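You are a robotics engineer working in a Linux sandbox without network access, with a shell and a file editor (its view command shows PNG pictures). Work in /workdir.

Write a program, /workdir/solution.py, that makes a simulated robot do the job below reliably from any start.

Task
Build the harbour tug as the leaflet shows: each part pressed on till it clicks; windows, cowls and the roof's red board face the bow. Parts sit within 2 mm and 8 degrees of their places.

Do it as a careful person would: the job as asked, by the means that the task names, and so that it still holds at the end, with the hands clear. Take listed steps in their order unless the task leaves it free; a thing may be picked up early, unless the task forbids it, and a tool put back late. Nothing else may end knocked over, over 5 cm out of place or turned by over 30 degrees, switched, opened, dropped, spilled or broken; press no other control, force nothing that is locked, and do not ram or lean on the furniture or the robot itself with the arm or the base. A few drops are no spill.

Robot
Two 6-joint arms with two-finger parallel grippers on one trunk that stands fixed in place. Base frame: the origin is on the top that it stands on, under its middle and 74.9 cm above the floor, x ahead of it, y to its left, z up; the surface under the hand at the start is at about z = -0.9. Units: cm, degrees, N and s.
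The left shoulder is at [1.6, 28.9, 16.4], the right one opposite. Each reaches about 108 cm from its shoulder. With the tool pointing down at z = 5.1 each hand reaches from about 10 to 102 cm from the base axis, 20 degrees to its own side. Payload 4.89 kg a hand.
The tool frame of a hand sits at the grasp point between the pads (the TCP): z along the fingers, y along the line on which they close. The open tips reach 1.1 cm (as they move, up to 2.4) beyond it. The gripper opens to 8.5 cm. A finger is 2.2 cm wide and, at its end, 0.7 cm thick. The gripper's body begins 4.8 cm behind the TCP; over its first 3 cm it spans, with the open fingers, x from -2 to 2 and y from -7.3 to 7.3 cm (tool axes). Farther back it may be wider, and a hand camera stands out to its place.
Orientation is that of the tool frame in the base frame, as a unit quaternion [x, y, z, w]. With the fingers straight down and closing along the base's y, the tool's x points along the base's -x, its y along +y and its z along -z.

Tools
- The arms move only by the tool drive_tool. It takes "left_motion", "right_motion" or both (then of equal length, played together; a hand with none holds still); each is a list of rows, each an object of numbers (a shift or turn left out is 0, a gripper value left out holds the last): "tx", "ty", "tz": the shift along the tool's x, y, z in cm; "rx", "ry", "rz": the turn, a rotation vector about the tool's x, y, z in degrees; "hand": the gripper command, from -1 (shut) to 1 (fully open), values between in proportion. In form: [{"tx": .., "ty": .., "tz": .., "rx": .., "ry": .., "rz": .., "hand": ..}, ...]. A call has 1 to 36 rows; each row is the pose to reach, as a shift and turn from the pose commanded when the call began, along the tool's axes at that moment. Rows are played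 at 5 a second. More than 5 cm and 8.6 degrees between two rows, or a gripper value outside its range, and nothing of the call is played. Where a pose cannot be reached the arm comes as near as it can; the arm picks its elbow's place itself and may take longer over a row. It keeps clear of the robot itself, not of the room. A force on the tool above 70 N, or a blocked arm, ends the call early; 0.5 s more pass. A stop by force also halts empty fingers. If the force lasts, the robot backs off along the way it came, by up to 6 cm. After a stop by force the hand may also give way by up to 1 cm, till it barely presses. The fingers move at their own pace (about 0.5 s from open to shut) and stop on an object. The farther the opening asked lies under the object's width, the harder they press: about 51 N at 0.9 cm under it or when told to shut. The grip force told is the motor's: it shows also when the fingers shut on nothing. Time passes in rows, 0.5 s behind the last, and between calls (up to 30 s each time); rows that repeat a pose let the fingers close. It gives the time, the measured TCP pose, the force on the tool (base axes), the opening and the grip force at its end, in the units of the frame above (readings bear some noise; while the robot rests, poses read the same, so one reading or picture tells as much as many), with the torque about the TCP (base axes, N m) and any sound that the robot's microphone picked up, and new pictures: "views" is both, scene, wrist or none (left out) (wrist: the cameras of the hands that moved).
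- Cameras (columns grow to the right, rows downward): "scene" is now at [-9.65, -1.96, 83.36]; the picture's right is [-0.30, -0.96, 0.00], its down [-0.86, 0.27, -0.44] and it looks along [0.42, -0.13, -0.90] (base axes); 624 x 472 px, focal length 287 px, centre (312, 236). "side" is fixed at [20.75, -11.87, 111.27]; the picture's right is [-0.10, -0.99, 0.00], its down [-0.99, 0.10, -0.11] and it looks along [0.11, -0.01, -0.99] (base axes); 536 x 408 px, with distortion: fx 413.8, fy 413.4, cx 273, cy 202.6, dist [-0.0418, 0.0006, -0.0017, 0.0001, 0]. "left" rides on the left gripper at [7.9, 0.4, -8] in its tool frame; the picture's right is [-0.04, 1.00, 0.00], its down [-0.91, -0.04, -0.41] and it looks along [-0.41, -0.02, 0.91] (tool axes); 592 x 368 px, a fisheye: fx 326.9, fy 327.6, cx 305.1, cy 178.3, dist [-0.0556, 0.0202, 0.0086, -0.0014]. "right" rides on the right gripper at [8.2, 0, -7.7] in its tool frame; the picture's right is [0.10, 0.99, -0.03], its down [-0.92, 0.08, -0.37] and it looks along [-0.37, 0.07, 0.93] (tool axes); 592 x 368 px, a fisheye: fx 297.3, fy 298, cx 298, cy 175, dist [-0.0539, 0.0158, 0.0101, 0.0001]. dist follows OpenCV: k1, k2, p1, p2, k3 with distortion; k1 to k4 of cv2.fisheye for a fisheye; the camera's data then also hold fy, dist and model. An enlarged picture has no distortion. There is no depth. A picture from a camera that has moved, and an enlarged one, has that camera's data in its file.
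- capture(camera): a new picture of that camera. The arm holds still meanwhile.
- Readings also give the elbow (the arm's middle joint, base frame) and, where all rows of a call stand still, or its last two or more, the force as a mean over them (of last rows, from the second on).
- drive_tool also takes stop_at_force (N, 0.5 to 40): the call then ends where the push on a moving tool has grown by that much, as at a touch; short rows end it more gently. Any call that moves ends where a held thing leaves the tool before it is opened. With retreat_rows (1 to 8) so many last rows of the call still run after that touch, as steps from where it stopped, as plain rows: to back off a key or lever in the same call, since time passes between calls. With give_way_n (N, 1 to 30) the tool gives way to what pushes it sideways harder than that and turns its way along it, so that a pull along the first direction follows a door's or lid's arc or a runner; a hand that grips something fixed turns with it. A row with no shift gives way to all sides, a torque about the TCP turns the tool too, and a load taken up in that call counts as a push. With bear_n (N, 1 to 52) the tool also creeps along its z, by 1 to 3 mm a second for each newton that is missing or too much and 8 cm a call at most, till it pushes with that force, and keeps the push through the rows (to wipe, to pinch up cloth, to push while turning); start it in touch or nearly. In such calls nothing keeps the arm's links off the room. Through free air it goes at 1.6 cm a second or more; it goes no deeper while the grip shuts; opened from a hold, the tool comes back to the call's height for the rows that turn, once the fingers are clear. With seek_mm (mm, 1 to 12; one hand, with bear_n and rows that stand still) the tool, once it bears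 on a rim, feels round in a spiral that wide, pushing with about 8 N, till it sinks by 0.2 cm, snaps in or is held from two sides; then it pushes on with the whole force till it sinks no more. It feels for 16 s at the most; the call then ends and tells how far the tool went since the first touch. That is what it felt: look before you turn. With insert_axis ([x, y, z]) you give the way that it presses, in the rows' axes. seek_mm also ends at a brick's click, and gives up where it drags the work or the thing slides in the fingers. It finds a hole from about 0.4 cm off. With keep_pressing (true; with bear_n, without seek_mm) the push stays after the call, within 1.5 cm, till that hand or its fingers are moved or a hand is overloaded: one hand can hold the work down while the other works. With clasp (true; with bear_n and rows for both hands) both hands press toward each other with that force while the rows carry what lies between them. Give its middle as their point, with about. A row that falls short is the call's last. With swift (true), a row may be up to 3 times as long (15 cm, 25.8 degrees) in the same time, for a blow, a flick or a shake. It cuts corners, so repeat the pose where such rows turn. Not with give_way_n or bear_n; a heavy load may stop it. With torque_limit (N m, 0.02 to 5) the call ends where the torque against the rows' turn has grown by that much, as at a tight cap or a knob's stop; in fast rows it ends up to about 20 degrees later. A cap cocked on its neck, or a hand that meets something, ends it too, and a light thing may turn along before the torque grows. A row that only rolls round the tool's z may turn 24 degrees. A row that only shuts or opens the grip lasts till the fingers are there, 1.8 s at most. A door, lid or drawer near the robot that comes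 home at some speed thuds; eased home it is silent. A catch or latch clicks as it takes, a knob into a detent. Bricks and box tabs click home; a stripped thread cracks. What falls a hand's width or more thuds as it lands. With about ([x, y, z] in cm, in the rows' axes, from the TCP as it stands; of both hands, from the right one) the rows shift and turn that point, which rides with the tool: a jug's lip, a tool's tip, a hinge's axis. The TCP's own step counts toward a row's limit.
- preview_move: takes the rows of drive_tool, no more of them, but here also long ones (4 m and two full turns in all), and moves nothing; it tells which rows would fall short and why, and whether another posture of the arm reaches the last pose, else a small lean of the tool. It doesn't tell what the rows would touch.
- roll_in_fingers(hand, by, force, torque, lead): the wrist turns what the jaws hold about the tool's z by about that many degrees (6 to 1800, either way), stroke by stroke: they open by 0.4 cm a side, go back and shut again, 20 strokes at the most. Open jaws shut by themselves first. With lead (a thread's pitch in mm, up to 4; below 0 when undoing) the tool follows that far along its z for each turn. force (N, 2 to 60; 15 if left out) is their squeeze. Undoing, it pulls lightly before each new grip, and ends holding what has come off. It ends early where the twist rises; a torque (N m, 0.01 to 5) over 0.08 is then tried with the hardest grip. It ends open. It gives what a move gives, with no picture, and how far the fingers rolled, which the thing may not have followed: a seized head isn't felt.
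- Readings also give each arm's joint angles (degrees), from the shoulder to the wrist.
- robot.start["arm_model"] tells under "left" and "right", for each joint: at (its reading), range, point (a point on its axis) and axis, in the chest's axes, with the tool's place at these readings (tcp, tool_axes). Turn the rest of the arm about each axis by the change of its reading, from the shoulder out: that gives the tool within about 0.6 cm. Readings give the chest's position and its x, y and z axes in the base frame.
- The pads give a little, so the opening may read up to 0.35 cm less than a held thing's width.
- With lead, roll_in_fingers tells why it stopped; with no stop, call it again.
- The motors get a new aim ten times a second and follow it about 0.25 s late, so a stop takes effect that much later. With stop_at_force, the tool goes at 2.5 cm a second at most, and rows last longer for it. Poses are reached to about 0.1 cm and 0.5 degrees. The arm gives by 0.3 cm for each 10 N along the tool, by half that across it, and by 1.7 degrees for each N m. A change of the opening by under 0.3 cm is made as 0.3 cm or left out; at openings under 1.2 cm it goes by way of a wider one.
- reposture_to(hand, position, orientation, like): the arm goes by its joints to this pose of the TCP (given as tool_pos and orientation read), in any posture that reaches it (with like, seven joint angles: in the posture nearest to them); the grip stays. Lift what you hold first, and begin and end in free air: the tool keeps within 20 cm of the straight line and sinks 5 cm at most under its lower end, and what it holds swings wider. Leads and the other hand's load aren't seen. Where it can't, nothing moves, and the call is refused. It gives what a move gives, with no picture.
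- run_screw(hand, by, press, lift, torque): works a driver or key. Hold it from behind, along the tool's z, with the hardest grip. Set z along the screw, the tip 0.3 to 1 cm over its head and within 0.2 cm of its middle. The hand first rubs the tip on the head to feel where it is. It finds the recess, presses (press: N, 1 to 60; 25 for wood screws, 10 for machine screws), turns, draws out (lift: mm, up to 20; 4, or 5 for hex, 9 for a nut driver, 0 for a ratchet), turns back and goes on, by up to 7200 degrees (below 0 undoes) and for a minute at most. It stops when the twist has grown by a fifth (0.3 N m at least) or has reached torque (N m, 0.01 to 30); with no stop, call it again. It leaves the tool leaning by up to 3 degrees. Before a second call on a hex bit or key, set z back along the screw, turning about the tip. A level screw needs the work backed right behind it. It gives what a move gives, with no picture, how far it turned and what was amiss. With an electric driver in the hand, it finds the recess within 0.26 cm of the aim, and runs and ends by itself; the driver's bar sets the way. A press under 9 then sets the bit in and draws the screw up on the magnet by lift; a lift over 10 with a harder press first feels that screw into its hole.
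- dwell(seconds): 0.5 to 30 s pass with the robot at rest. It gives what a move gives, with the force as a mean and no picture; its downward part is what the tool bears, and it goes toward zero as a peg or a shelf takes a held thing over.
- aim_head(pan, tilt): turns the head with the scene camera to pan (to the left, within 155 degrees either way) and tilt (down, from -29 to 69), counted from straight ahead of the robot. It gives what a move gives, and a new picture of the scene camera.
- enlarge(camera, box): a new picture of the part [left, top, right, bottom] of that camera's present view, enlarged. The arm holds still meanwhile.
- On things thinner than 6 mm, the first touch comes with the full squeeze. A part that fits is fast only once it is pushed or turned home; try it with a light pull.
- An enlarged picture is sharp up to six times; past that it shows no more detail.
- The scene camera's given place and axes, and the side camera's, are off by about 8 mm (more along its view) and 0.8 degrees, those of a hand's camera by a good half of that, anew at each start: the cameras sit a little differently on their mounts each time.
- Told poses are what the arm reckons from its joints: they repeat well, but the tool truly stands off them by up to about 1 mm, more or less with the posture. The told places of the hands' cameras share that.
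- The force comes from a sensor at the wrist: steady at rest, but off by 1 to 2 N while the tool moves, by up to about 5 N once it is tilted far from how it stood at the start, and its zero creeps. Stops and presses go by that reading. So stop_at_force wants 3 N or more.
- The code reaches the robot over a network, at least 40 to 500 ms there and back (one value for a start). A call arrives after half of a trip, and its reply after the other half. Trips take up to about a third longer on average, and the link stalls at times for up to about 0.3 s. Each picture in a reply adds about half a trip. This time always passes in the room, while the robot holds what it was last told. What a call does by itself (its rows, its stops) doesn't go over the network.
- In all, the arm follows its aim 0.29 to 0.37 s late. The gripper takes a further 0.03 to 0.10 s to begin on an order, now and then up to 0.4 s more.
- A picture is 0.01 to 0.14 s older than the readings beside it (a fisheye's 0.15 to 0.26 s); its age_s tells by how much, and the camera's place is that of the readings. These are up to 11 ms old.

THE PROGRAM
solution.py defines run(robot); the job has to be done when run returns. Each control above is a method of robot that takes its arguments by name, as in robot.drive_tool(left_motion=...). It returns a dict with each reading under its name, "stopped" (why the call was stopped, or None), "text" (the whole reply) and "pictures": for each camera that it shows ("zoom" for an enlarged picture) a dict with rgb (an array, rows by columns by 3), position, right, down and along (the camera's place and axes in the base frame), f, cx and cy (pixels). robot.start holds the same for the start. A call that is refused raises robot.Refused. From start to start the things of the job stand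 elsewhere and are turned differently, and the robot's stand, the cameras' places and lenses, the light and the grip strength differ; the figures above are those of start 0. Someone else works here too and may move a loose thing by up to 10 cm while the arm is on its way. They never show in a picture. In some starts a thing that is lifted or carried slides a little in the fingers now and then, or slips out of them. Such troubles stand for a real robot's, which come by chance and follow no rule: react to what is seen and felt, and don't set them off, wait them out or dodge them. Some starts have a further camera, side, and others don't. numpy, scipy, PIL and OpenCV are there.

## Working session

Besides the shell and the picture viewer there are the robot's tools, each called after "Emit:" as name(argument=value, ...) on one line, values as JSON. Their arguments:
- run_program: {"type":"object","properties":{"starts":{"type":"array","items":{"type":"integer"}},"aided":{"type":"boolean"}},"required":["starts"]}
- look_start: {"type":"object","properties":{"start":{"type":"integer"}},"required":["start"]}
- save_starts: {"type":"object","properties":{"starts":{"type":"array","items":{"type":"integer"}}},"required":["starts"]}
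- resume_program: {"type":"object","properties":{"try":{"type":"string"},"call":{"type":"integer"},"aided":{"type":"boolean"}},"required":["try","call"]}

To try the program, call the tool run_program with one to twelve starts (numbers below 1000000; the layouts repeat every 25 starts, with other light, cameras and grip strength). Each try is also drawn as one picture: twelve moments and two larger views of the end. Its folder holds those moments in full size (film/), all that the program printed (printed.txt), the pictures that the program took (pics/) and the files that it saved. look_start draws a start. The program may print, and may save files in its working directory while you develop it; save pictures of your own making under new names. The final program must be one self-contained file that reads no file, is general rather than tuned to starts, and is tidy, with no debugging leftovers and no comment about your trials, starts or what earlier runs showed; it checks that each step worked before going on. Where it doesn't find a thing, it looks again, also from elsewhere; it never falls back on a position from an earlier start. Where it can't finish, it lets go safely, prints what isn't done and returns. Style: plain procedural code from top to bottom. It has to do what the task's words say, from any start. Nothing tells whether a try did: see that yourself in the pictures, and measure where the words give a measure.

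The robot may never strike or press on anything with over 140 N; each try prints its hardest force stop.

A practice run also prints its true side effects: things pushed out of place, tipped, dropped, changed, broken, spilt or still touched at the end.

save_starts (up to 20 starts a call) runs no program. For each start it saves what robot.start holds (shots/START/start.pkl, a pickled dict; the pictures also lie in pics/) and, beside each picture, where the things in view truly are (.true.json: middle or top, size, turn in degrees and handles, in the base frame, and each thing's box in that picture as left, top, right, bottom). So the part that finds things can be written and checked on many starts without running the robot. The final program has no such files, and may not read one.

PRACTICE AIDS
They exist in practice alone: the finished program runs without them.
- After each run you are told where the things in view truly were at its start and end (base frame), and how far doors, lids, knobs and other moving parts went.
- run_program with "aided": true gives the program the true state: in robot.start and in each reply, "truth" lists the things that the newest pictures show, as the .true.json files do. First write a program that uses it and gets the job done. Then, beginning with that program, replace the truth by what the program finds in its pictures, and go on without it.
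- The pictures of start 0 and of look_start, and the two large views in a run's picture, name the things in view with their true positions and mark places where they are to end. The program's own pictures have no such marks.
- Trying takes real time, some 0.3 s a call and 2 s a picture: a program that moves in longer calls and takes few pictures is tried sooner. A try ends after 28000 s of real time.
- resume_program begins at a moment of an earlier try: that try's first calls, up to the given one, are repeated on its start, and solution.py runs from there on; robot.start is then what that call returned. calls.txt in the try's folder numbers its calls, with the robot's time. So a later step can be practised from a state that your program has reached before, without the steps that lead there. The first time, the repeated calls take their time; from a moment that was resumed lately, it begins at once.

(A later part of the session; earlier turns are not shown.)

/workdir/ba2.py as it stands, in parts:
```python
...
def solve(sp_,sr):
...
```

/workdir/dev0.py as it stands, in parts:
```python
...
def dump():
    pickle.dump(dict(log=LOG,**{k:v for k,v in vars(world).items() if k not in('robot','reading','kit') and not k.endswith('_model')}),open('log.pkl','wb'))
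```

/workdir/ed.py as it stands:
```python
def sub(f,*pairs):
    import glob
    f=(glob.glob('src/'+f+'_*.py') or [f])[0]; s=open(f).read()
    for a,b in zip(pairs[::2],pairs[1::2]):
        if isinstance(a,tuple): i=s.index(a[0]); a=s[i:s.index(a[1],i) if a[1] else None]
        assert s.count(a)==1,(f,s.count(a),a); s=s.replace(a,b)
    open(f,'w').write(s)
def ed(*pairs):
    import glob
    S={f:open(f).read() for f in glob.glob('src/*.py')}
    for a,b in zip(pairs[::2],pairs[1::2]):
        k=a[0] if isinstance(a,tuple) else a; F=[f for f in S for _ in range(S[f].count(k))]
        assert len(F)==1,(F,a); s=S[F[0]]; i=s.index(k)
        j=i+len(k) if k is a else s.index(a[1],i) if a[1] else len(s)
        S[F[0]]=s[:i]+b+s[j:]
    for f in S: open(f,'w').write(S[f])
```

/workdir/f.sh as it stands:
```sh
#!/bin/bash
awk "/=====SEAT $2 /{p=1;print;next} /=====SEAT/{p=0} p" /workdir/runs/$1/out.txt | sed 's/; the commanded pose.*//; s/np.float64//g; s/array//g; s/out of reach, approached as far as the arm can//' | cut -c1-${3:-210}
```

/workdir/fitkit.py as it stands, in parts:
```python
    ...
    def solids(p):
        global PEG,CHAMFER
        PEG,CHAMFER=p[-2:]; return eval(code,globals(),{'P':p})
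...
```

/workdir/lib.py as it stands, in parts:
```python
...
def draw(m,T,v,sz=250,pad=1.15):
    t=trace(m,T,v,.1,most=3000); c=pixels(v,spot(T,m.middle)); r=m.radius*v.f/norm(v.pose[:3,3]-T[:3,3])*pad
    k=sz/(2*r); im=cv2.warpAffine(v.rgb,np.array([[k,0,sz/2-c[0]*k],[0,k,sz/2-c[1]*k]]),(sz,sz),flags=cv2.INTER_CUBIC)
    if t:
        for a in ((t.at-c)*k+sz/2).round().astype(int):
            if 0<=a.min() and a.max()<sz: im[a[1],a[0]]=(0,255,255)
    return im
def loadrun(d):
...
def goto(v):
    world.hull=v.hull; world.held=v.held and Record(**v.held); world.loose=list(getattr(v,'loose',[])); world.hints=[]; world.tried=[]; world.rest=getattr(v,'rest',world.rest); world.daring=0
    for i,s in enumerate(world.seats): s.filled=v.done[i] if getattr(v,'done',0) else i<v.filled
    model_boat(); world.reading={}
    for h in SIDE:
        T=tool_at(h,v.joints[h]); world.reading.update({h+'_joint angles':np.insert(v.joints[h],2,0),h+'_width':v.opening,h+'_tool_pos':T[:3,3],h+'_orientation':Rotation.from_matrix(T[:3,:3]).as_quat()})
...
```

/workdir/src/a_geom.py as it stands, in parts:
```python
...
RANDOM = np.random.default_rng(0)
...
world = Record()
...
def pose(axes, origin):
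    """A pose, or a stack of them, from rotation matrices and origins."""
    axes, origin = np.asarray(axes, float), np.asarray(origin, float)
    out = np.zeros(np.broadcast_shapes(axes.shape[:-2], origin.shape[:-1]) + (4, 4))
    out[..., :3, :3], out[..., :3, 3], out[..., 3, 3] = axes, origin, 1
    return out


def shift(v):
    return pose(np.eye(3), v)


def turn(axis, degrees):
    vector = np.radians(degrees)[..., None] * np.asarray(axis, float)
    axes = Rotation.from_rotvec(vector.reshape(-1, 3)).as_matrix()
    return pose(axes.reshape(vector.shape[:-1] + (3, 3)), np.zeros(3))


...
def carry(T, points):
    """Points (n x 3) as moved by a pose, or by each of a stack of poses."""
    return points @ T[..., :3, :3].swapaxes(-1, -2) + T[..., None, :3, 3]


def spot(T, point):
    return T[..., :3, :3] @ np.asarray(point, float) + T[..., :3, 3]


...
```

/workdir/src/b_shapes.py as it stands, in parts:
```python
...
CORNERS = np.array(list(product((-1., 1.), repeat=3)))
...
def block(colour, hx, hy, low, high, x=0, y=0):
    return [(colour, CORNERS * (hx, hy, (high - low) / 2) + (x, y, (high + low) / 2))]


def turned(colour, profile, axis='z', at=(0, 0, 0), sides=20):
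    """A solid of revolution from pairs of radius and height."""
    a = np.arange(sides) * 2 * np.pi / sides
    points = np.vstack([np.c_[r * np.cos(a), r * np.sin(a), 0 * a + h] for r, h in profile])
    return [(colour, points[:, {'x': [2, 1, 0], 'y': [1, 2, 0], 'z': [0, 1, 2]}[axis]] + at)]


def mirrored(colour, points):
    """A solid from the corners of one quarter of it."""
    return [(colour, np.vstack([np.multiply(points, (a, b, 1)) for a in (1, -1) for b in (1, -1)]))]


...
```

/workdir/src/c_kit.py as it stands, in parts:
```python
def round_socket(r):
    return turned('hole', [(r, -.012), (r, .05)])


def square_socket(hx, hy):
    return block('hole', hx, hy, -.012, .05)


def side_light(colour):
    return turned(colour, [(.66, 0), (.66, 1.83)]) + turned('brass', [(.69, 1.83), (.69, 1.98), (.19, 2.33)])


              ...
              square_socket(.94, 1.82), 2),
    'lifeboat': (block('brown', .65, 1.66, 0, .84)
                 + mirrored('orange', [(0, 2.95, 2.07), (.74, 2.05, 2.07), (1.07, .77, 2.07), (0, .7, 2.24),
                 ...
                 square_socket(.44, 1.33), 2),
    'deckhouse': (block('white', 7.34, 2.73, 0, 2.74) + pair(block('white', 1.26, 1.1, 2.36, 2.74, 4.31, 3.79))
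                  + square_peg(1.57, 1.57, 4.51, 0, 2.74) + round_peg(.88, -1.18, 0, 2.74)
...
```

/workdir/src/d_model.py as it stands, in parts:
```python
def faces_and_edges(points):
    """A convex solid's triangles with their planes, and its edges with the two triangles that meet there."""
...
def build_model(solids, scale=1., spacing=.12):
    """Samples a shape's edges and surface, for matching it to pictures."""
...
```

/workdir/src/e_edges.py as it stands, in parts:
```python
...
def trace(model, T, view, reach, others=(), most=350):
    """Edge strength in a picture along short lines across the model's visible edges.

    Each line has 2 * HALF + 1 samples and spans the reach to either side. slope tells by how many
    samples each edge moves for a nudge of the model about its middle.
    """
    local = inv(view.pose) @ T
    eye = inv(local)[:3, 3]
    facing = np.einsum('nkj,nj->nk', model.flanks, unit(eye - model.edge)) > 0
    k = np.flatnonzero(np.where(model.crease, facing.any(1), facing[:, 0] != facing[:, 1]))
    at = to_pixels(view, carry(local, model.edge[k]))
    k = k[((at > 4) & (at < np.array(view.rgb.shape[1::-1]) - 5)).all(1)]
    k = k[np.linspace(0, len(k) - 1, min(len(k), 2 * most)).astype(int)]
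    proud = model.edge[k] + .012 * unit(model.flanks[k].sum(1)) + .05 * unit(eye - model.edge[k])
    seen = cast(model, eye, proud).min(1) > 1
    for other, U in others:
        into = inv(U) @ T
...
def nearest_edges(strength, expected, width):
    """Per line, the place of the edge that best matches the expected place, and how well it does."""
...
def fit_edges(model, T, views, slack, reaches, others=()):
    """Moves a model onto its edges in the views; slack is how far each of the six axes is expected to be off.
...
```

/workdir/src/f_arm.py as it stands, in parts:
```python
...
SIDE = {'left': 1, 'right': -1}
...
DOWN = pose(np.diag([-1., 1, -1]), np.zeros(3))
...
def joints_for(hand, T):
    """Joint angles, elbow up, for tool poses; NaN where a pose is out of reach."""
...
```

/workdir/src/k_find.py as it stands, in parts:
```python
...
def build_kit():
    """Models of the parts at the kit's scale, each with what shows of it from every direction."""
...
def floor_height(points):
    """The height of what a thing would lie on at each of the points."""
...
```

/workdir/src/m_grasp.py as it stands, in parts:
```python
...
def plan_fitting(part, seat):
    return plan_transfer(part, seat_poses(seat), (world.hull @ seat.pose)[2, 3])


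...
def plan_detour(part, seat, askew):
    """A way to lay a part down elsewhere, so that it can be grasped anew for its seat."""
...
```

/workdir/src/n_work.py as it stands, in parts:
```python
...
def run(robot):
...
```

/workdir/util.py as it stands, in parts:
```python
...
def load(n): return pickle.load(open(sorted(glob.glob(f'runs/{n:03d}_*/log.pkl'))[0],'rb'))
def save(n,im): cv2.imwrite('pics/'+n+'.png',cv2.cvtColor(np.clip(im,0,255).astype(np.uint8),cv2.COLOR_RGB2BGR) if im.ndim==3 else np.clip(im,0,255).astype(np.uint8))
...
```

View /workdir/pics/a.png

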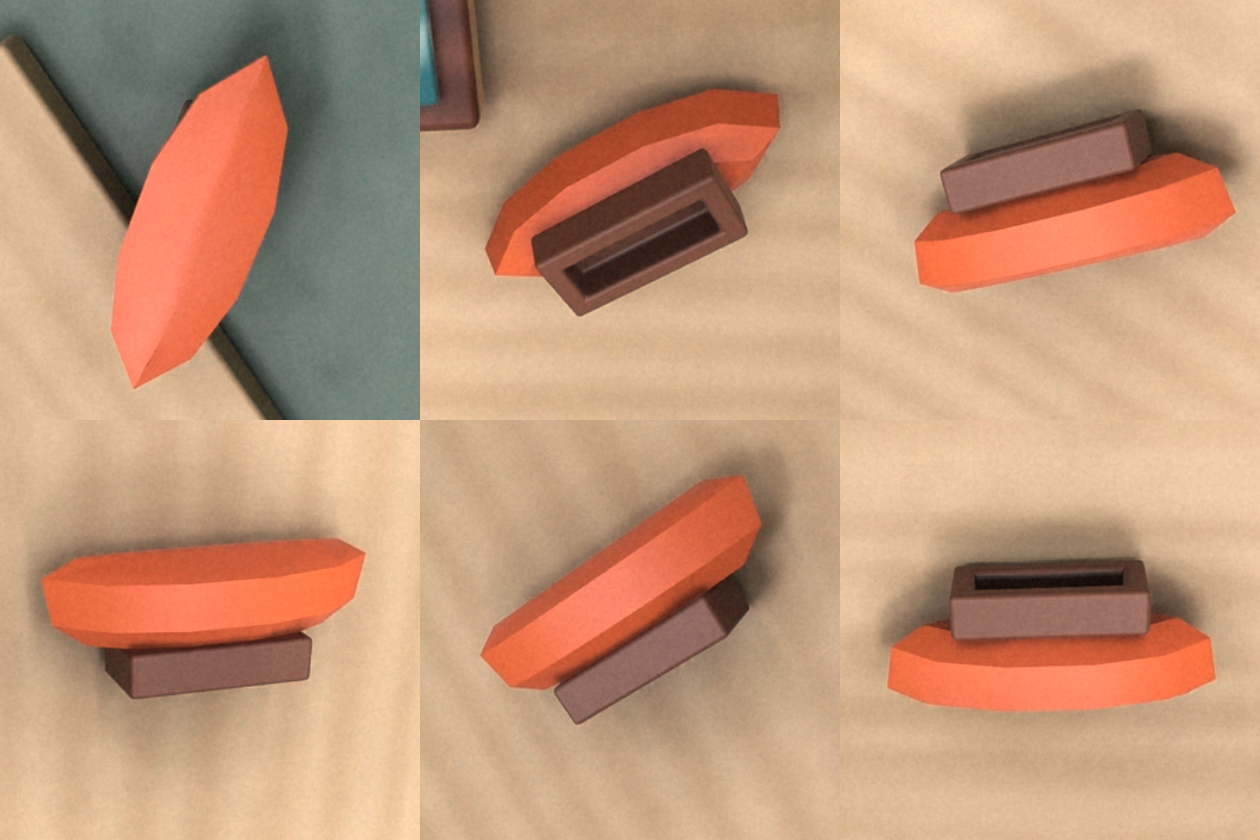

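```bash
cd /workdir && cat > t29.py <<'EOF'
from lib import *
import os
# collects inspection pairs with the pose that was used for picking up
for d in sorted(glob.glob('runs/019*')+glob.glob('runs/0[2-9]*')):
    f='keep/pairs_%s.pkl'%d[5:]
    if os.path.exists(f) or not os.path.exists(d+'/log.pkl'): continue
    D=pickle.load(open(d+'/log.pkl','rb')); L=D['log']; out=[]
    for n,p in enumerate(L):
        if p['tag'].startswith('pick_up') and p.get('fits') and 'inspect' in L[n-1]['tag']:
            out.append(dict(kind=p['fits'][0][1],T=p['fits'][0][2],scale=D['scale'],name=(d[5:],n-2),views=[dict(rgb=q['rgb'],f=q['f'],centre=q['centre'],pose=q['told']@D['mount_error'][q['hand']]) for q in L[n-2:n]]))
    pickle.dump(out,open(f,'wb'))
EOF
cat > t30.py <<'EOF'
from lib import *
import re
from PIL import Image
kind,src=sys.argv[1:3]; sets=[]
for f in sorted(glob.glob('keep/pairs_*')):
    for s in pickle.load(open(f,'rb')):
        if s['kind']==kind: s['views']=[Record(**dict(v,rgb=cv2.imdecode(v['rgb'],1),blurs={})) for v in s['views']]; sets.append(s)
pat=r'(?<![\d.])\d*\.\d{1,3}(?!\d)'
lits=sorted(set(re.findall(pat,src))); p0=np.array([float(a) for a in lits]); p=p0.copy()
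code=compile('('+re.sub(pat,lambda m:'P[%d]'%lits.index(m.group()),src)+')','s','eval'); solids=lambda p:eval(code,globals(),{'P':p})
for w in (3,3,2.5,2.5,2,2,1.5,1.5):
    S=solids(p); m=build_model(S,spacing=.08); dV=[[(a[1]-b[1])/1e-4 for a,b in zip(solids(p+1e-4*e),S)] for e in np.eye(len(p))]
    D=np.zeros((len(m.edge),len(p),3))
    for s,(c,pts) in enumerate(S):
        e=faces_and_edges(pts)[2]; idx=np.flatnonzero(m.edge_solid==s); A=pts[e[:,0]];B=pts[e[:,1]]
        t=np.clip(((m.edge[idx,None]-A)*(B-A)).sum(2)/((B-A)**2).sum(1),0,1); d=norm(A+t[...,None]*(B-A)-m.edge[idx,None],axis=2); j=d.argmin(1); t=t[np.arange(len(idx)),j][:,None]
        for k in range(len(p)): D[idx,k]=dV[k][s][e[j,0]]*(1-t)+dV[k][s][e[j,1]]*t
    H=np.eye(len(p))/.06**2; g=-H@(p-p0); sup=[]
    for s in sets:
        sc=np.diag([1/s['scale']]*3+[1])
        if 'U' not in s:
            s['U']=sc@s['T']@inv(sc)
            for v in s['views']: v.pose=sc@v.pose@inv(sc)
        s['U'],su=fit_edges(m,s['U'],s['views'],(.2,.2,.3,.12,.12,.12),(.3,.15)); T=s['U']; sup.append(su)
        if su<.55: continue
        Js=[];rs=[];ws=[]; n=len(p)
        for i,v in enumerate(s['views']):
            t=trace(m,T,v,.2,most=1000); pl,me=nearest_edges(t.strength,np.zeros(len(t.at)),w*1.5)
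            J=np.zeros((len(pl),n+12)); J[:,:n]=np.einsum('nkj,nj->nk',D[t.index]@T[:3,:3].T,t.slope[:,:3]); J[:,n:n+6]=t.slope; J[:,n+6+3*i:n+9+3*i]=t.slope[:,:3]
            Js.append(J);rs.append(pl);ws.append(me*.3)
        J=np.vstack(Js);r=np.concatenate(rs);wt=np.concatenate(ws); A=(J.T*wt)@J+np.diag(np.r_[np.zeros(n),np.ones(6),np.full(6,1/.02**2)]); b=(J.T*wt)@r
        K=A[:n,n:]@inv(A[n:,n:]); H+=A[:n,:n]-K@A[n:,:n]; g+=b[:n]-K@b[n:]
    p+=np.linalg.solve(H,g)*1.3; print((100*np.array(sup)).astype(int)) if w in(3,1.5) else 0
print(re.sub(pat,lambda a:('%.2f'%p[lits.index(a.group())]).lstrip('0'),src))
k=np.argsort(sup)[:5]; print([sets[i]['name'] for i in k])
Image.fromarray(np.hstack([np.vstack([draw(m,sets[i]['U'],v,250) for v in sets[i]['views']]) for i in k])).save('pics/a.png')
EOF
export OMP_NUM_THREADS=1; python t29.py; rm -f pics/a.png; python t30.py lifeboat "block('brown', .651, 1.66, 0, .84) + mirrored('orange', [(0, 2.95, 2.07), (.74, 2.05, 2.071), (1.07, .77, 2.072), (0, .7, 2.3), (0, 2.0, 2.25), (0, 2.81, 1.35), (.65, 1.96, 1.23), (.95, .652, 1.2), (0, 2.001, .85), (0, .701, .75)]) + square_socket(.44, 1.33)"
```

```text
[91 89 91 85 92 87 88 82 91 59 61 60 51 53 56 52 56 65 55 59 56 52 49]
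[87 88 86 80 84 82 85 82 88 75 76 82 81 76 79 80 82 79 77 78 73 75 80]
[90 89 89 85 87 83 89 83 90 84 88 86 91 90 89 89 88 85 85 91 86 91 91]
[90 90 89 84 86 82 89 83 90 85 86 86 91 90 89 89 88 85 85 91 86 91 92]
block('brown', .75, 1.64, 0, .73) + mirrored('orange', [(0, 2.95, 1.95), (.74, 2.06, 1.94), (1.06, .78, 1.94), (0, .71, 2.26), (0, 2.32, 2.24), (0, 2.79, 1.16), (.69, 1.96, 1.15), (1.00, .75, 1.15), (0, 2.18, .76), (0, .71, .65)]) + square_socket(.43, 1.33)
[('021_start100', 100), ('021_start111', 89), ('020_start41', 81), ('022_start102', 330), ('022_start102', 327)]
```

View /workdir/pics/a.png

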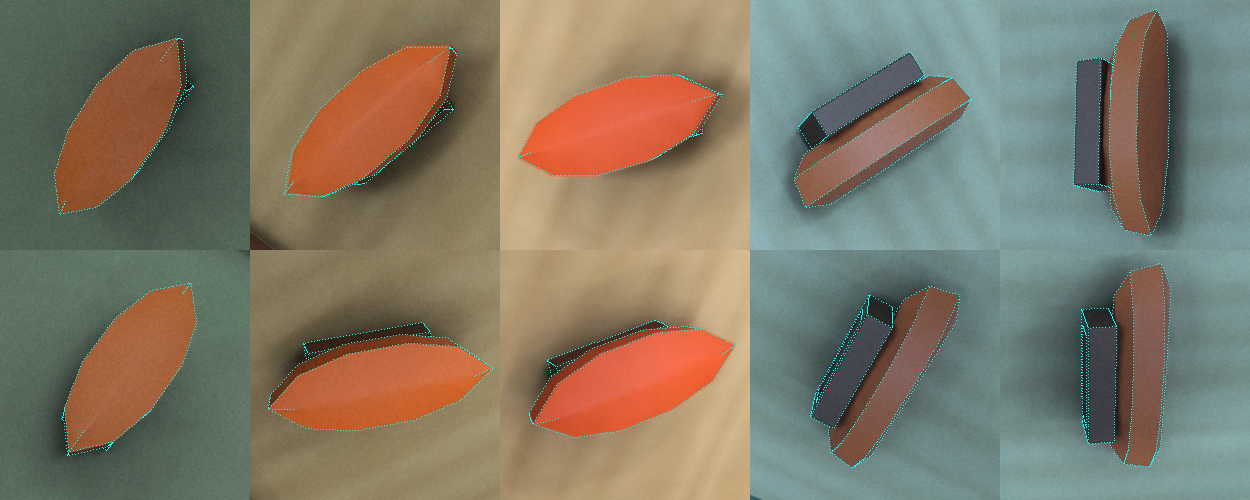

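```bash
cd /workdir && cat > /tmp/e.py <<'EOF'
import sys; sys.path.insert(0,'/workdir')
from ed import *
ed(("    'lifeboat': (block","    'deckhouse': (block"),"""    'lifeboat': (block('brown', .75, 1.64, 0, .73) + block('orange', .02, 2.91, 1.6, 1.94)
                 + mirrored('orange', [(0, 2.32, 2.25), (0, 2.95, 1.94), (.74, 2.06, 1.94), (1.06, .78, 1.94),
                                       (0, 2.79, 1.15), (.69, 1.96, 1.15), (1, .75, 1.15), (0, 2.18, .73)]),
                 square_socket(.43, 1.33), 2),
""")
EOF
python /tmp/e.py; cat > t31.py <<'EOF'
import ast,subprocess,sys,shutil
s=open('src/c_kit.py').read(); t=ast.parse(s)
K=[n for n in t.body if isinstance(n,ast.Assign) and getattr(n.targets[0],'id','')=='KIT'][0].value
for k,v in zip(K.keys,K.values):
    if len(sys.argv)>1 and k.value not in sys.argv: continue
    src=' + '.join(' '.join(ast.get_source_segment(s,e).split()) for e in v.elts[:2])
    if 'side_light' in src: src="turned('red', [(.66, 0), (.66, 1.83)]) + turned('brass', [(.69, 1.83), (.69, 1.98), (.19, 2.33)]) + round_socket(.39)"
    print('==',k.value,'\n'+src); print(*subprocess.run(['python','t30.py',k.value,src],capture_output=True,text=True).stdout.split('\n')[-4:-1],sep='\n',flush=True); shutil.copy('pics/a.png','pics/k_%s.png'%k.value.replace(' ',''))
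EOF
export OMP_NUM_THREADS=1; python t31.py
```

```text
== bollard 
turned('black', [(.66, 0), (.66, 1.77)]) + turned('black', [(.78, 1.77), (.78, 2.1), (.48, 2.25)]) + round_socket(.38)
[85 85 85 82 79 82 82 79 79 83 81 80 82 68 75 76 78 82 81 79 84 78 71 82 83 84 77 83 76 77 81 84 77 83 77 78 79 84 83 80 68]
turned('black', [(.66, 0), (.66, 1.71)]) + turned('black', [(.78, 1.71), (.78, 2.09), (.48, 2.24)]) + round_socket(.35)
[('020_start38', 36), ('022_start102', 58), ('021_start100', 31), ('020_start38', 41), ('021_start101', 38)]
== life raft 
block('slate', 1.26, .73, 0, .86) + turned('white', [(.71, -1.36), (.71, 1.36)], 'x', (0, 0, 1.55)) + pair(turned('red', [(.73, .61), (.73, .77)], 'x', (0, 0, 1.55)), (-1, 1, 1)) + square_socket(.93, .42)
[86 79 84 80 80 79 79 76 74 79 83 67 85 80 82 84 62 82 80 83 80 80 80 66 82 82 82 81 80 87]
block('slate', 1.25, .73, 0, .84) + turned('white', [(.72, -1.36), (.72, 1.36)], 'x', (0, 0, 1.55)) + pair(turned('red', [(.73, .61), (.73, .76)], 'x', (0, 0, 1.55)), (-1, 1, 1)) + square_socket(.93, .45)
[('021_start100', 55), ('021_start111', 61), ('020_start41', 48), ('020_start38', 49), ('020_start38', 46)]
== windlass 
block('red', .98, 1.7, 0, .92) + cheeks('red', [(.92, .92), (.66, 2.2), (.35, 2.42)], 1.32, 1.7) + turned('black', [(.54, -1.32), (.54, 1.32)], 'y', (0, 0, 1.71)) + square_socket(.59, 1.32)
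[79 82 70 70 74 70 81 74 81 79 75 78 71 74 65 79 78]
block('red', .96, 1.70, 0, .94) + cheeks('red', [(.94, .94), (.69, 2.16), (.36, 2.41)], 1.32, 1.70) + turned('black', [(.53, -1.32), (.53, 1.32)], 'y', (0, 0, 1.74)) + square_socket(.62, 1.32)
[('021_start111', 74), ('020_start38', 65), ('020_start38', 59), ('020_start36', 59), ('021_start107', 59)]
== hatch 
block('slate', 1.55, 2.53, 0, 1.27) + square_peg(.39, 1.27, 0, 0, 1.27) + pair(block('black', .11, 2.37, 1, 1.31, 1.27), (-1, 1, 1)) + square_socket(1.04, 2.02)
[86 88 86 89 63 72 86 83 91 88 86]
block('slate', 1.54, 2.52, 0, 1.27) + square_peg(.40, 1.27, 0, 0, 1.27) + pair(block('black', .11, 2.36, 1, 1.30, 1.27), (-1, 1, 1)) + square_socket(1.04, 2.01)
[('020_start41', 68), ('020_start41', 71), ('021_start100', 87), ('020_start38', 70), ('020_start57', 64)]
== winch 
block('green', 1.36, 2.24, 0, .95) + cheeks('green', [(1.28, .95), (1, 2.73), (.63, 3.02)], 1.86, 2.24) + turned('rope', [(.8, -1.86), (.8, 1.86)], 'y', (0, 0, 1.98)) + square_socket(.94, 1.82)
[71 66 76 67 66 77 77 72 75 74 76 81]
block('green', 1.36, 2.24, 0, .98) + cheeks('green', [(1.27, .98), (1, 2.66), (.80, 3.02)], 1.86, 2.24) + turned('rope', [(.81, -1.86), (.81, 1.86)], 'y', (0, 0, 2.02)) + square_socket(.88, 1.83)
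[('020_start57', 69), ('020_start36', 69), ('020_start41', 76), ('019_start0', 72), ('021_start111', 84)]
== lifeboat 
block('brown', .75, 1.64, 0, .73) + block('orange', .02, 2.91, 1.6, 1.94) + mirrored('orange', [(0, 2.32, 2.25), (0, 2.95, 1.94), (.74, 2.06, 1.94), (1.06, .78, 1.94), (0, 2.79, 1.15), (.69, 1.96, 1.15), (1, .75, 1.15), (0, 2.18, .73)]) + square_socket(.43, 1.33)
[89 88 88 82 85 80 87 82 88 85 86 82 86 89 88 88 86 84 84 89 84 86 85]
block('brown', .75, 1.64, 0, .73) + block('orange', .00, 2.91, 1.60, 1.94) + mirrored('orange', [(0, 2.31, 2.25), (0, 2.95, 1.94), (.74, 2.06, 1.94), (1.06, .78, 1.94), (0, 2.79, 1.15), (.69, 1.96, 1.15), (1, .75, 1.15), (0, 2.14, .73)]) + square_socket(.43, 1.33)
[('021_start100', 100), ('021_start111', 89), ('020_start41', 81), ('022_start102', 306), ('022_start102', 330)]
== deckhouse 
block('white', 7.34, 2.73, 0, 2.74) + pair(block('white', 1.26, 1.1, 2.36, 2.74, 4.31, 3.79)) + square_peg(1.57, 1.57, 4.51, 0, 2.74) + round_peg(.88, -1.18, 0, 2.74) + pair(square_peg(.35, .35, -5.69, 1.76, 2.74)) + pair(round_peg(.34, 4.31, 4.02, 2.74)) + pair(block('brown', .5, .02, .02, 2.17, .34, 2.73)) + square_socket(6.43, 2.12)
[84 86 84 85 86 82 83 86 85]
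block('white', 7.32, 2.72, 0, 2.68) + pair(block('white', 1.27, 1.11, 2.66, 2.68, 4.31, 3.77)) + square_peg(1.58, 1.58, 4.51, 0, 2.68) + round_peg(.89, -1.17, 0, 2.68) + pair(square_peg(.35, .35, -5.67, 1.76, 2.68)) + pair(round_peg(.34, 4.31, 4.01, 2.68)) + pair(block('brown', .45, .03, .03, 2.20, .34, 2.72)) + square_socket(6.43, 2.12)
[('021_start100', 105), ('021_start107', 88), ('019_start0', 82), ('020_start38', 85), ('020_start41', 86)]
== cowl 
block('white', .62, .62, 0, 1.35) + turned('white', [(.47, 1.35), (.47, 2.7)]) + turned('white', [(.25, -.6), (.56, -.31), (.63, .2), (.72, .58)], 'x', (0, 0, 3.04)) + turned('red', [(.63, .55), (.63, .63)], 'x', (0, 0, 3.04)) + square_socket(.41, .41)
[82 81 78 82 80 59 81 68 64 62 64 68 85 83 83 80 60 83 61 76 80 78 79 75 71 78 79 82 60 81 80 87 84 81 81 80]
block('white', .62, .62, 0, 1.34) + turned('white', [(.47, 1.34), (.47, 2.57)]) + turned('white', [(.42, -.48), (.54, -.33), (.65, .20), (.73, .51)], 'x', (0, 0, 3.02)) + turned('red', [(.65, .66), (.65, .65)], 'x', (0, 0, 3.02)) + square_socket(.43, .43)
[('020_start36', 87), ('021_start107', 96), ('020_start41', 101), ('020_start57', 87), ('020_start36', 106)]
== red light 
turned('red', [(.66, 0), (.66, 1.83)]) + turned('brass', [(.69, 1.83), (.69, 1.98), (.19, 2.33)]) + round_socket(.39)
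[92 88 89 92 83 89 76 90]
turned('red', [(.65, 0), (.65, 1.84)]) + turned('brass', [(.70, 1.84), (.70, 2.00), (.18, 2.33)]) + round_socket(.36)
[('021_start111', 112), ('021_start107', 106), ('020_start38', 100), ('021_start107', 109), ('020_start41', 109)]
== green light 
turned('red', [(.66, 0), (.66, 1.83)]) + turned('brass', [(.69, 1.83), (.69, 1.98), (.19, 2.33)]) + round_socket(.39)
[90 89 84 88 85 84 86 85 82 92 91 91]
turned('red', [(.65, 0), (.65, 1.84)]) + turned('brass', [(.70, 1.84), (.70, 2.00), (.17, 2.33)]) + round_socket(.35)
[('020_start41', 123), ('020_start38', 118), ('020_start38', 105), ('020_start41', 118), ('020_start38', 113)]
== wheelhouse 
block('teak', 2.14, 2.14, 0, 2.74) + square_peg(1.57, 1.57, 0, 0, 2.74) + pair(block('glass', .5, .02, 1.21, 2.27, 1.37, 2.14) + block('glass', .5, .02, 1.21, 2.27, 0, 2.14) + block('glass', .02, .5, 1.21, 2.27, 2.14, 1.24)) + block('glass', .02, .5, 1.21, 2.27, 2.14) + square_socket(1.63, 1.63)
[84 77 82 85 83 85]
block('teak', 2.13, 2.13, 0, 2.70) + square_peg(1.57, 1.57, 0, 0, 2.70) + pair(block('glass', .49, .06, 1.27, 2.39, 1.37, 2.13) + block('glass', .49, .06, 1.27, 2.39, 0, 2.13) + block('glass', .06, .49, 1.27, 2.39, 2.13, 1.27)) + block('glass', .06, .49, 1.27, 2.39, 2.13) + square_socket(1.63, 1.63)
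[('020_start38', 130), ('020_start41', 129), ('021_start111', 124), ('019_start0', 120), ('022_start102', 380)]
== smokestack 
turned('yellow', [(1.46, 0), (1.46, 3.91)]) + round_peg(.78, 0, 0, 3.91) + turned('red', [(1.48, 2.55), (1.48, 3.32)]) + round_socket(.95)
[86 88 72 86 80 84 84 82 85 85 86]
turned('yellow', [(1.47, 0), (1.47, 3.90)]) + round_peg(.79, 0, 0, 3.90) + turned('red', [(1.49, 2.54), (1.49, 3.30)]) + round_socket(.93)
[('020_start38', 138), ('020_start41', 134), ('021_start107', 132), ('021_start107', 125), ('021_start107', 128)]
== roof 
block('white', 2.54, 2.54, 0, 1.08) + square_peg(.34, .34, -1.47, 0, 1.08) + round_peg(.34, 1.47, 0, 1.08) + block('red', .24, 2.25, .03, 1.1, 2.32) + square_socket(1.63, 1.63)
[82 82 83 79 84]
block('white', 2.53, 2.53, 0, .95) + square_peg(.34, .34, -1.47, 0, .95) + round_peg(.34, 1.47, 0, .95) + block('red', .24, 2.25, .12, 1.00, 2.33) + square_socket(1.63, 1.63)
[('021_start107', 137), ('019_start0', 130), ('020_start38', 146), ('020_start41', 139), ('022_start102', 396)]
== crown 
turned('black', [(1.57, 0), (1.57, 1.26)]) + turned('black', [(1.09, 1), (1.09, 1.28)]) + round_socket(.85)
[95 98 95 85 97]
turned('black', [(1.55, 0), (1.55, 1.31)]) + turned('black', [(1.09, 1), (1.09, 1.30)]) + round_socket(.85)
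[('021_start107', 142), ('020_start41', 144), ('019_start0', 135), ('022_start102', 401), ('020_start38', 151)]
== beacon 
turned('slate', [(.7, 0), (.7, 1.27)]) + turned('amber', [(.61, 1.27), (.6, 1.87), (.38, 2.25)]) + round_socket(.41)
[80 83 91 87 87 84 84 87 85 85 83 88 83 76 85 83 86 91]
turned('slate', [(.70, 0), (.70, 1.25)]) + turned('amber', [(.61, 1.25), (.60, 1.83), (.39, 2.24)]) + round_socket(.38)
[('022_start102', 417), ('019_start0', 145), ('019_start0', 149), ('022_start102', 424), ('022_start102', 414)]
== mast 
block('yellow', .62, .62, 0, 1.53) + turned('yellow', [(.35, 1.53), (.18, 7.61)], sides=12) + turned('yellow', [(.3, 2), (.3, 3.6)], sides=12) + turned('brass', [(.24, 7.61), (.24, 8.05), (.17, 8.13)], sides=12) + turned('yellow', [(.12, -1.76), (.12, 1.76)], 'y', (0, 0, 5.66), 12) + square_socket(.41, .41)
[75 78 78 82 81 82 82]
block('yellow', .61, .61, 0, 1.53) + turned('yellow', [(.35, 1.53), (.18, 7.59)], sides=12) + turned('yellow', [(.31, 2), (.31, 3.50)], sides=12) + turned('brass', [(.23, 7.59), (.23, 8.09), (.16, 8.11)], sides=12) + turned('yellow', [(.11, -1.76), (.11, 1.76)], 'y', (0, 0, 5.66), 12) + square_socket(.42, .42)
[('019_start0', 140), ('020_start38', 159), ('020_start38', 156), ('021_start107', 147), ('022_start102', 409)]
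```

```bash
cd /workdir && python - <<'EOF'
from PIL import Image
import numpy as np
Image.fromarray(np.vstack([np.array(Image.open(f'pics/k_{k}.png')) for k in ('cowl','roof')])).save('pics/b.png')
EOF
```

```text
(no output)
```

View /workdir/pics/b.png

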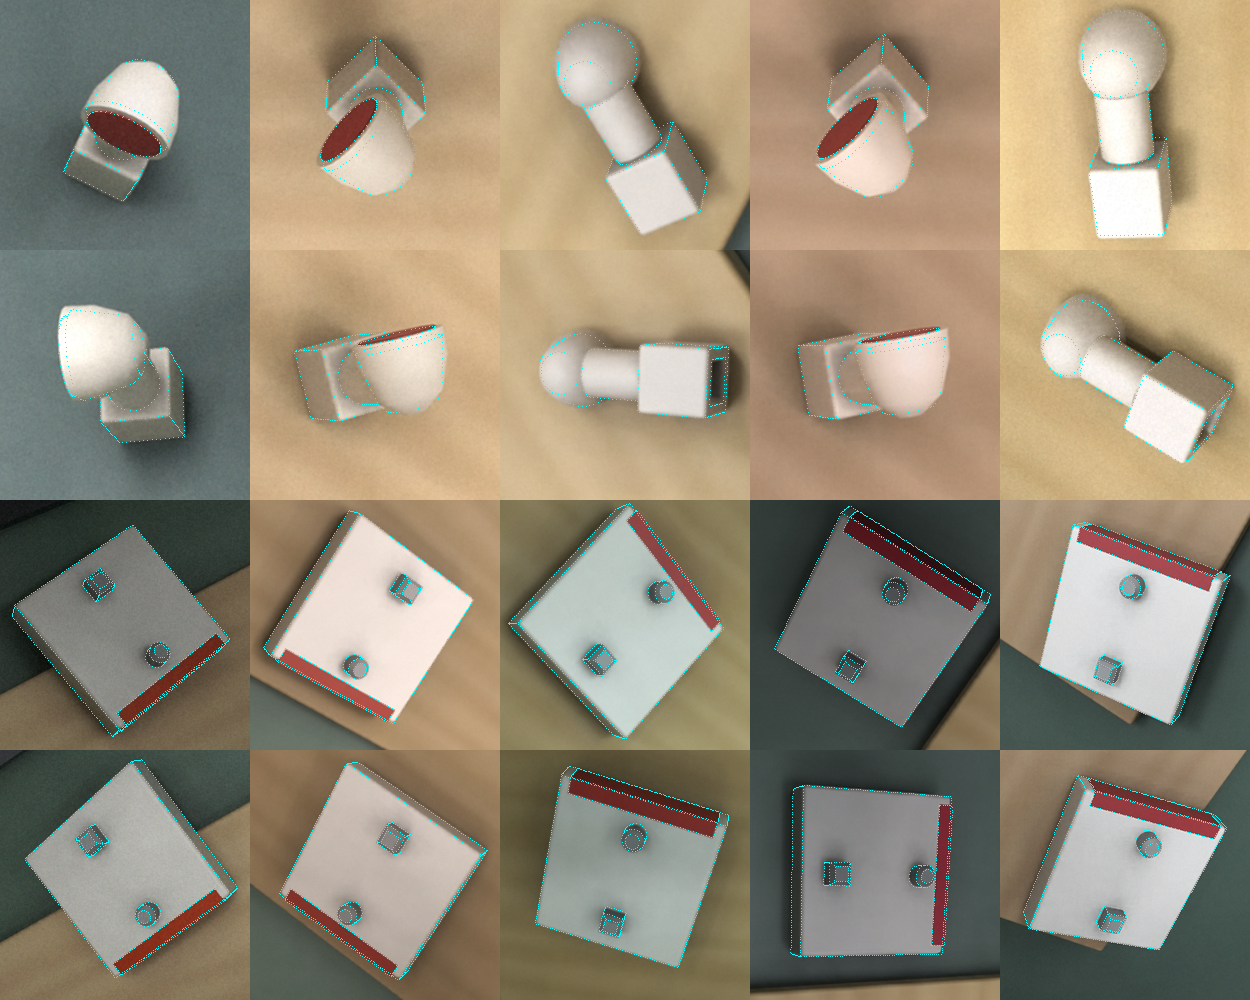

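```bash
cd /workdir && cat > t32.py <<'EOF'
from lib import *
V=loadrun('runs/022_start102'); build_kit(); goto(V[30]); world.loose=[]
world.rest={h:joints_for(h,shift((45,SIDE[h]*50,32))@DOWN) for h in SIDE}; done=set()
for i,s in enumerate(world.seats):
    for j,o in enumerate(world.seats): o.filled=j<i
    if s.kind in done or s.kind=='green light' or len(sys.argv)>1 and s.kind not in sys.argv: continue
    done.add(s.kind); m=world.kit[s.kind]
    for r in m.rests:
        T=shift((38,30,carry(world.board,CORNERS)[:,2].max()))@turn(Z,RANDOM.uniform(0,360))@r; out=''; t=time.time()
        for k in range(4):
            p=Record(kind=s.kind,pose=T,middle=spot(T,m.middle)); world.loose=[p]; out+=' %s'%T[2,:3].round(1)
            pl=plan_fitting(p,s)
            if pl: out+=' FIT w%.1f c%.1f'%(pl.width,pl.cost); break
            pl=plan_detour(p,s,False) or plan_detour(p,s,True)
            if not pl: out+=' NOGRASP'; break
            out+=' D w%.1f c%.1f'%(pl.width,pl.cost); T=pl.target; c=carry(T,m.corners); T=shift(-(c[:,2]-floor_height(c)).min()*Z)@T
        print(s.kind,out,round(time.time()-t),'' if 'FIT' in out else '<<<<<<<<<<',flush=True)
EOF
export OMP_NUM_THREADS=1; timeout 570 python t32.py
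```

```text
bollard  [-1.   0.2  0.1] FIT w1.6 c0.6 1 
bollard  [-0.  0. -1.] D w1.3 c1.5 [1.  0.  0.1] FIT w1.6 c0.7 2 
bollard  [0. 0. 1.] FIT w1.6 c-1.0 1 
life raft  [0. 1. 0.] FIT w2.8 c0.1 0 
life raft  [ 0. -1.  0.] FIT w2.8 c0.2 0 
life raft  [0. 0. 1.] FIT w1.5 c-2.2 0 
life raft  [1. 0. 0.] D w1.5 c-1.2 [1. 0. 0.] FIT w1.5 c0.8 3 
life raft  [-1.  0.  0.] FIT w1.5 c0.8 0 
windlass  [ 1.   0.  -0.2] FIT w3.5 c1.6 1 
windlass  [-1.   0.  -0.2] D w3.5 c-0.5 [0. 0. 1.] FIT w3.5 c-2.6 4 
windlass  [0. 0. 1.] FIT w3.5 c-2.5 0 
windlass  [-0.  0. -1.] D w3.5 c0.8 [ 1.   0.  -0.2] FIT w3.5 c1.7 3 
windlass  [0. 1. 0.] D w2.0 c-0.5 [0. 1. 0.] FIT w2.0 c1.5 4 
windlass  [ 0. -1.  0.] FIT w2.0 c2.6 0 
hatch  [0. 0. 1.] FIT w5.2 c-2.1 1 
hatch  [-0.  0. -1.] D w5.2 c1.1 [1. 0. 0.] FIT w5.2 c0.5 3 
hatch  [ 0.4  0.  -0.9] D w5.2 c0.4 [1. 0. 0.] FIT w5.2 c0.5 3 
hatch  [-0.4  0.  -0.9] D w5.2 c0.4 [-1.  0.  0.] FIT w5.2 c0.5 3 
hatch  [1. 0. 0.] D w5.2 c-1.3 [1. 0. 0.] FIT w5.2 c0.3 3 
hatch  [-1.  0.  0.] D w5.2 c-1.3 [-1.  0.  0.] FIT w5.2 c0.3 3 
hatch  [ 0. -1.  0.] D w1.9 c2.1 [1. 0. 0.] FIT w5.2 c0.3 3 
hatch  [0. 1. 0.] D w3.2 c-2.0 [0. 0. 1.] FIT w5.2 c-2.0 4 
winch  [0. 0. 1.] FIT w4.6 c-2.6 1 
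winch  [ 1.   0.  -0.2] FIT w4.6 c-0.2 0 
winch  [-1.   0.  -0.2] D w4.6 c-1.9 [-1.   0.  -0.2] FIT w4.6 c-0.4 3 
winch  [-0.  0. -1.] D w4.6 c-0.8 [ 1.   0.  -0.2] FIT w4.6 c-0.1 3 
winch  [ 0. -1.  0.] D w2.8 c-1.5 [ 0. -1.  0.] FIT w1.6 c0.1 4 
winch  [0. 1. 0.] FIT w1.6 c0.1 0 
lifeboat  [-1.   0.   0.2] FIT w5.9 c2.1 0 
lifeboat  [1.  0.  0.2] FIT w5.9 c2.1 0 
lifeboat  [-0.3  0.  -1. ] D w3.3 c2.8 [-1.   0.   0.2] FIT w5.9 c0.3 2 
lifeboat  [ 0.3  0.  -1. ] D w3.3 c1.6 [1.  0.  0.2] FIT w5.9 c0.3 2 
lifeboat  [0. 0. 1.] FIT w2.2 c-2.1 0 
deckhouse  [0. 0. 1.] FIT w5.6 c-2.7 1 
deckhouse  [-0.  0. -1.] D w5.6 c1.8 [-1.  0.  0.] FIT w5.6 c-0.4 2 
deckhouse  [-1.  0.  0.] FIT w5.6 c-0.6 0 
deckhouse  [1. 0. 0.] FIT w5.6 c1.2 0 
cowl  [-1. -0.  0.] FIT w1.3 c1.6 0 
cowl  [ 1.  0. -0.] D w1.3 c-0.4 [ 1.  0. -0.] FIT w1.3 c1.4 2 
cowl  [0. 0. 1.] FIT w1.3 c-2.6 0 
red light  [1.  0.2 0. ] FIT w1.3 c1.2 0 
red light  [0. 0. 1.] FIT w1.3 c-1.5 1 
red light  [-0.  0. -1.] D w1.3 c2.3 [1. 0. 0.] FIT w1.3 c1.5 2 
wheelhouse  [0. 0. 1.] FIT w4.4 c-2.7 1 
wheelhouse  [-0.  0. -1.] D w4.4 c-0.9 [ 0. -1.  0.] FIT w4.4 c-0.9 3 
wheelhouse  [0. 1. 0.] FIT w4.4 c-0.3 0 
wheelhouse  [1. 0. 0.] FIT w4.4 c1.1 0 
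wheelhouse  [-1.  0.  0.] FIT w4.4 c1.5 0 
wheelhouse  [ 0. -1.  0.] FIT w4.4 c0.7 0 
smokestack  [ 1.  -0.2  0. ] FIT w3.0 c-0.9 1 
smokestack  [0. 0. 1.] FIT w3.0 c-2.8 1 
smokestack  [-0.  0. -1.] D w3.0 c-0.5 [ 1. -0.  0.] FIT w3.0 c-0.9 2 
roof  [0. 0. 1.] FIT w5.2 c-2.2 1 
roof  [-0.  0. -1.] D w5.2 c0.7 [-1.  0.  0.] FIT w5.2 c0.3 3 
roof  [ 0. -1.  0.] FIT w5.2 c1.2 0 
roof  [1. 0. 0.] FIT w5.2 c0.4 0 
roof  [-1.  0.  0.] D w5.2 c-1.3 [-1.  0.  0.] FIT w5.2 c0.1 4 
roof  [0. 1. 0.] FIT w5.2 c1.1 0 
crown  [0. 0. 1.] FIT w3.2 c-1.1 1 
crown  [-0.  0. -1.] D w3.2 c1.8 [1. 0. 0.] FIT w3.2 c0.8 3 
crown  [-0.5 -0.9  0. ] FIT w3.2 c0.7 1 
mast  [ 1.   0.  -0.1] FIT w1.3 c1.1 0 
mast  [-1.   0.  -0.1] FIT w1.3 c1.1 0 
mast  [0.  1.  0.2] FIT w1.3 c1.4 0 
mast  [ 0.  -1.   0.2] FIT w1.3 c0.1 0 
mast  [0. 0. 1.] FIT w1.3 c-0.8 0 
beacon  [ 0.9 -0.5  0. ] FIT w1.4 c2.7 0 
beacon  [0. 0. 1.] FIT w1.4 c-0.9 1 
beacon  [-0.  0. -1.] D w1.4 c2.8 [ 1. -0.  0.] FIT w1.4 c2.3 2 
```

```bash
cd /workdir && ./f.sh 022_start102 4 | grep -vE "^ #.*(look<|use<)" | cut -c1-190 | tail -42 | head -32;  ./f.sh 022_start102 5 | head -8
```

```text
 #656 1650.2 slide<recover<fill l 4 [21.13, 3.39, 12.7] F [1.1, -1.3, 1.2] w 0.0
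photo 223 look<scan<recover left [21.13  3.38  0.  ] [21.54  3.16 37.62] [51.  5. 91. 80. 92. -9.] cpu 648
SCAN [21.13  3.38  0.  ] [] HINTS [('cowl', 38, 8, 64), ('life ', 38, 9, 31)]
photo 224 look<inspect<locate left [40.5   3.33  1.18] [32.99  7.48 18.69] [ 33.   7. 120. 137.  90.   3.] cpu 650
photo 225 look<inspect<locate left [40.5   3.33  1.18] [44.59 10.78 18.81] [ 28.  16. 105. 112.  79. -65.] cpu 651
INSPECT life raft [40.5   3.33  1.18] -> [('deckhouse', ([40.7 ,  3.85,  1.97]), (0.92), 0.59)]
photo 226 look<inspect<locate left [37.7   8.52  1.03] [39.82 12.67 19.94] [ 32.  11. 111. 114.  90. -59.] cpu 653
photo 227 look<inspect<locate left [37.7   8.52  1.03] [30.04 21.41 13.54] [ 11. -12. 151. 164.  65. -44.] cpu 653
INSPECT life raft [37.7   8.52  1.03] -> []
photo 228 look<inspect<locate right [40.19 -0.16  1.62] [39.89  8.06 18.87] [37. 29. 84. 92. 96. 71.] cpu 656
photo 229 look<inspect<locate right [40.19 -0.16  1.62] [32.95 -4.26 18.93] [ 29.   7. 121. 140.  82.  28.] cpu 656
INSPECT life raft [40.19 -0.16  1.62] -> []
photo 230 look<survey<locate right [ 23.   -42.15   0.43] [ 32.13 -26.1   39.51] [ -8. -29. 111.  70.  98.  84.] cpu 657
photo 231 look<survey<locate right [ 28.46 -42.2    0.43] [ 37.64 -26.18  39.55] [ -7. -21. 106.  74.  98.  86.] cpu 657
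photo 232 look<survey<locate right [ 51.46 -42.26   0.43] [ 51.47 -23.68  39.56] [ -1.  -6.  97.  92. 100.  89.] cpu 657
photo 233 look<survey<locate right [ 51.51 -19.26   0.43] [35.45 -9.94 39.57] [ 19. -18. 111. 107.  94.  77.] cpu 657
photo 234 look<survey<locate right [ 28.51 -19.2    0.43] [28.43 -0.7  39.68] [36. -5. 94. 76. 95. 98.] cpu 657
photo 235 look<survey<locate right [  5.51 -19.15   0.43] [21.21 -9.75 39.65] [ 20. -21. 109.  62.  79.  81.] cpu 658
photo 236 look<survey<locate left [5.57 3.85 0.43] [21.22 13.13 40.11] [ 28.  -8. 102.  65.  70. -10.] cpu 658
photo 237 look<survey<locate left [28.57  3.8   0.43] [19.08 19.98 39.82] [ 33. -30. 115.  94.  85. -27.] cpu 658
photo 238 look<survey<locate left [51.57  3.74  0.43] [35.31 13.13 39.76] [ 25.  -7. 100. 104.  89.  -4.] cpu 659
photo 239 look<survey<locate left [51.63 26.74  0.43] [32.77 26.61 39.87] [  3. -23. 112.  99.  91.   3.] cpu 659
photo 240 look<survey<locate left [28.63 26.8   0.43] [44.4  17.39 40.03] [ 8. 11. 81. 58. 89. 41.] cpu 659
photo 241 look<survey<locate left [ 5.63 26.85  0.43] [21.25 17.54 40.04] [ 21. -10. 105.  56.  88.  22.] cpu 659
photo 242 look<survey<locate left [23.   49.85  0.43] [31.9  33.84 40.09] [ -1. -10. 104.  65. 111.   7.] cpu 659
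photo 243 look<survey<locate left [28.69 49.8   0.43] [37.56 33.73 39.98] [ -1.  -2.  97.  66. 110.   7.] cpu 660
photo 244 look<survey<locate left [51.69 49.74  0.43] [35.47 40.25 39.85] [-26. -25. 113.  98.  91.   4.] cpu 660
SURVEY 15 [('beaco', 47, -23, 66), ('cowl', 21, 42, 61), ('cowl', 44, 16, 62), ('crown', 39, 44, 48), ('deckh', 41, 4, 54), ('green', 38, -15, 70), ('hatch', 42, -9, 74), ('lifeb', 48, 41, 8
photo 245 look<inspect<locate right [-13.42 -26.82   0.68] [ -7.62 -23.87  14.43] [ 92.  -6. 140. 108.  76. -34.] cpu 706
photo 246 look<inspect<locate right [-13.42 -26.82   0.68] [-20.49 -23.    18.07] [115.   7. 121.  94.  97.  30.] cpu 707
INSPECT life raft [-13.42 -26.82   0.68] -> []
!! TROUBLE inspect the arm has no free way
=====SEAT 5 windlass call 710 cpu 743
 #712 1831.1 travel<look<inspect r 18 [21.31, -31.22, 7.27] F [-0.2, 0.4, -0.1] w 8.48
photo 247 look<inspect<locate right [ 20.97 -41.06   0.34] [ 21.02 -33.16  18.25] [ 34. -13. 148. 110. 122. -49.] cpu 744
 #714 1834.2 travel<look<inspect r 9 [29.97, -35.95, 6.72] F [-2.5, -1.5, 0.8] w 8.48
photo 248 look<inspect<locate right [ 20.97 -41.06   0.34] [ 32.77 -41.29  16.1 ] [ -3.   8. 128.  92. 105. -61.] cpu 744
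INSPECT windlass [ 20.97 -41.06   0.34] -> [('windlass', ([ 20.96, -41.07,   0.44]), (0.78), 0.82)]
PLAN fit windlass [ 20.96 -41.07   0.44] up [ 0.98  0.   -0.22] r 42/59 c2.9 play 1.2 slant 0.0 w 3.47 from [ 22.72 -40.2    2.82] to [25.55 -5.97  7.16]
 #716 1841.4 travel<pick_up<fill r 21 [25.21, -38.88, 7.35] F [-1.7, -1.4, 0.5] w 4.68
```

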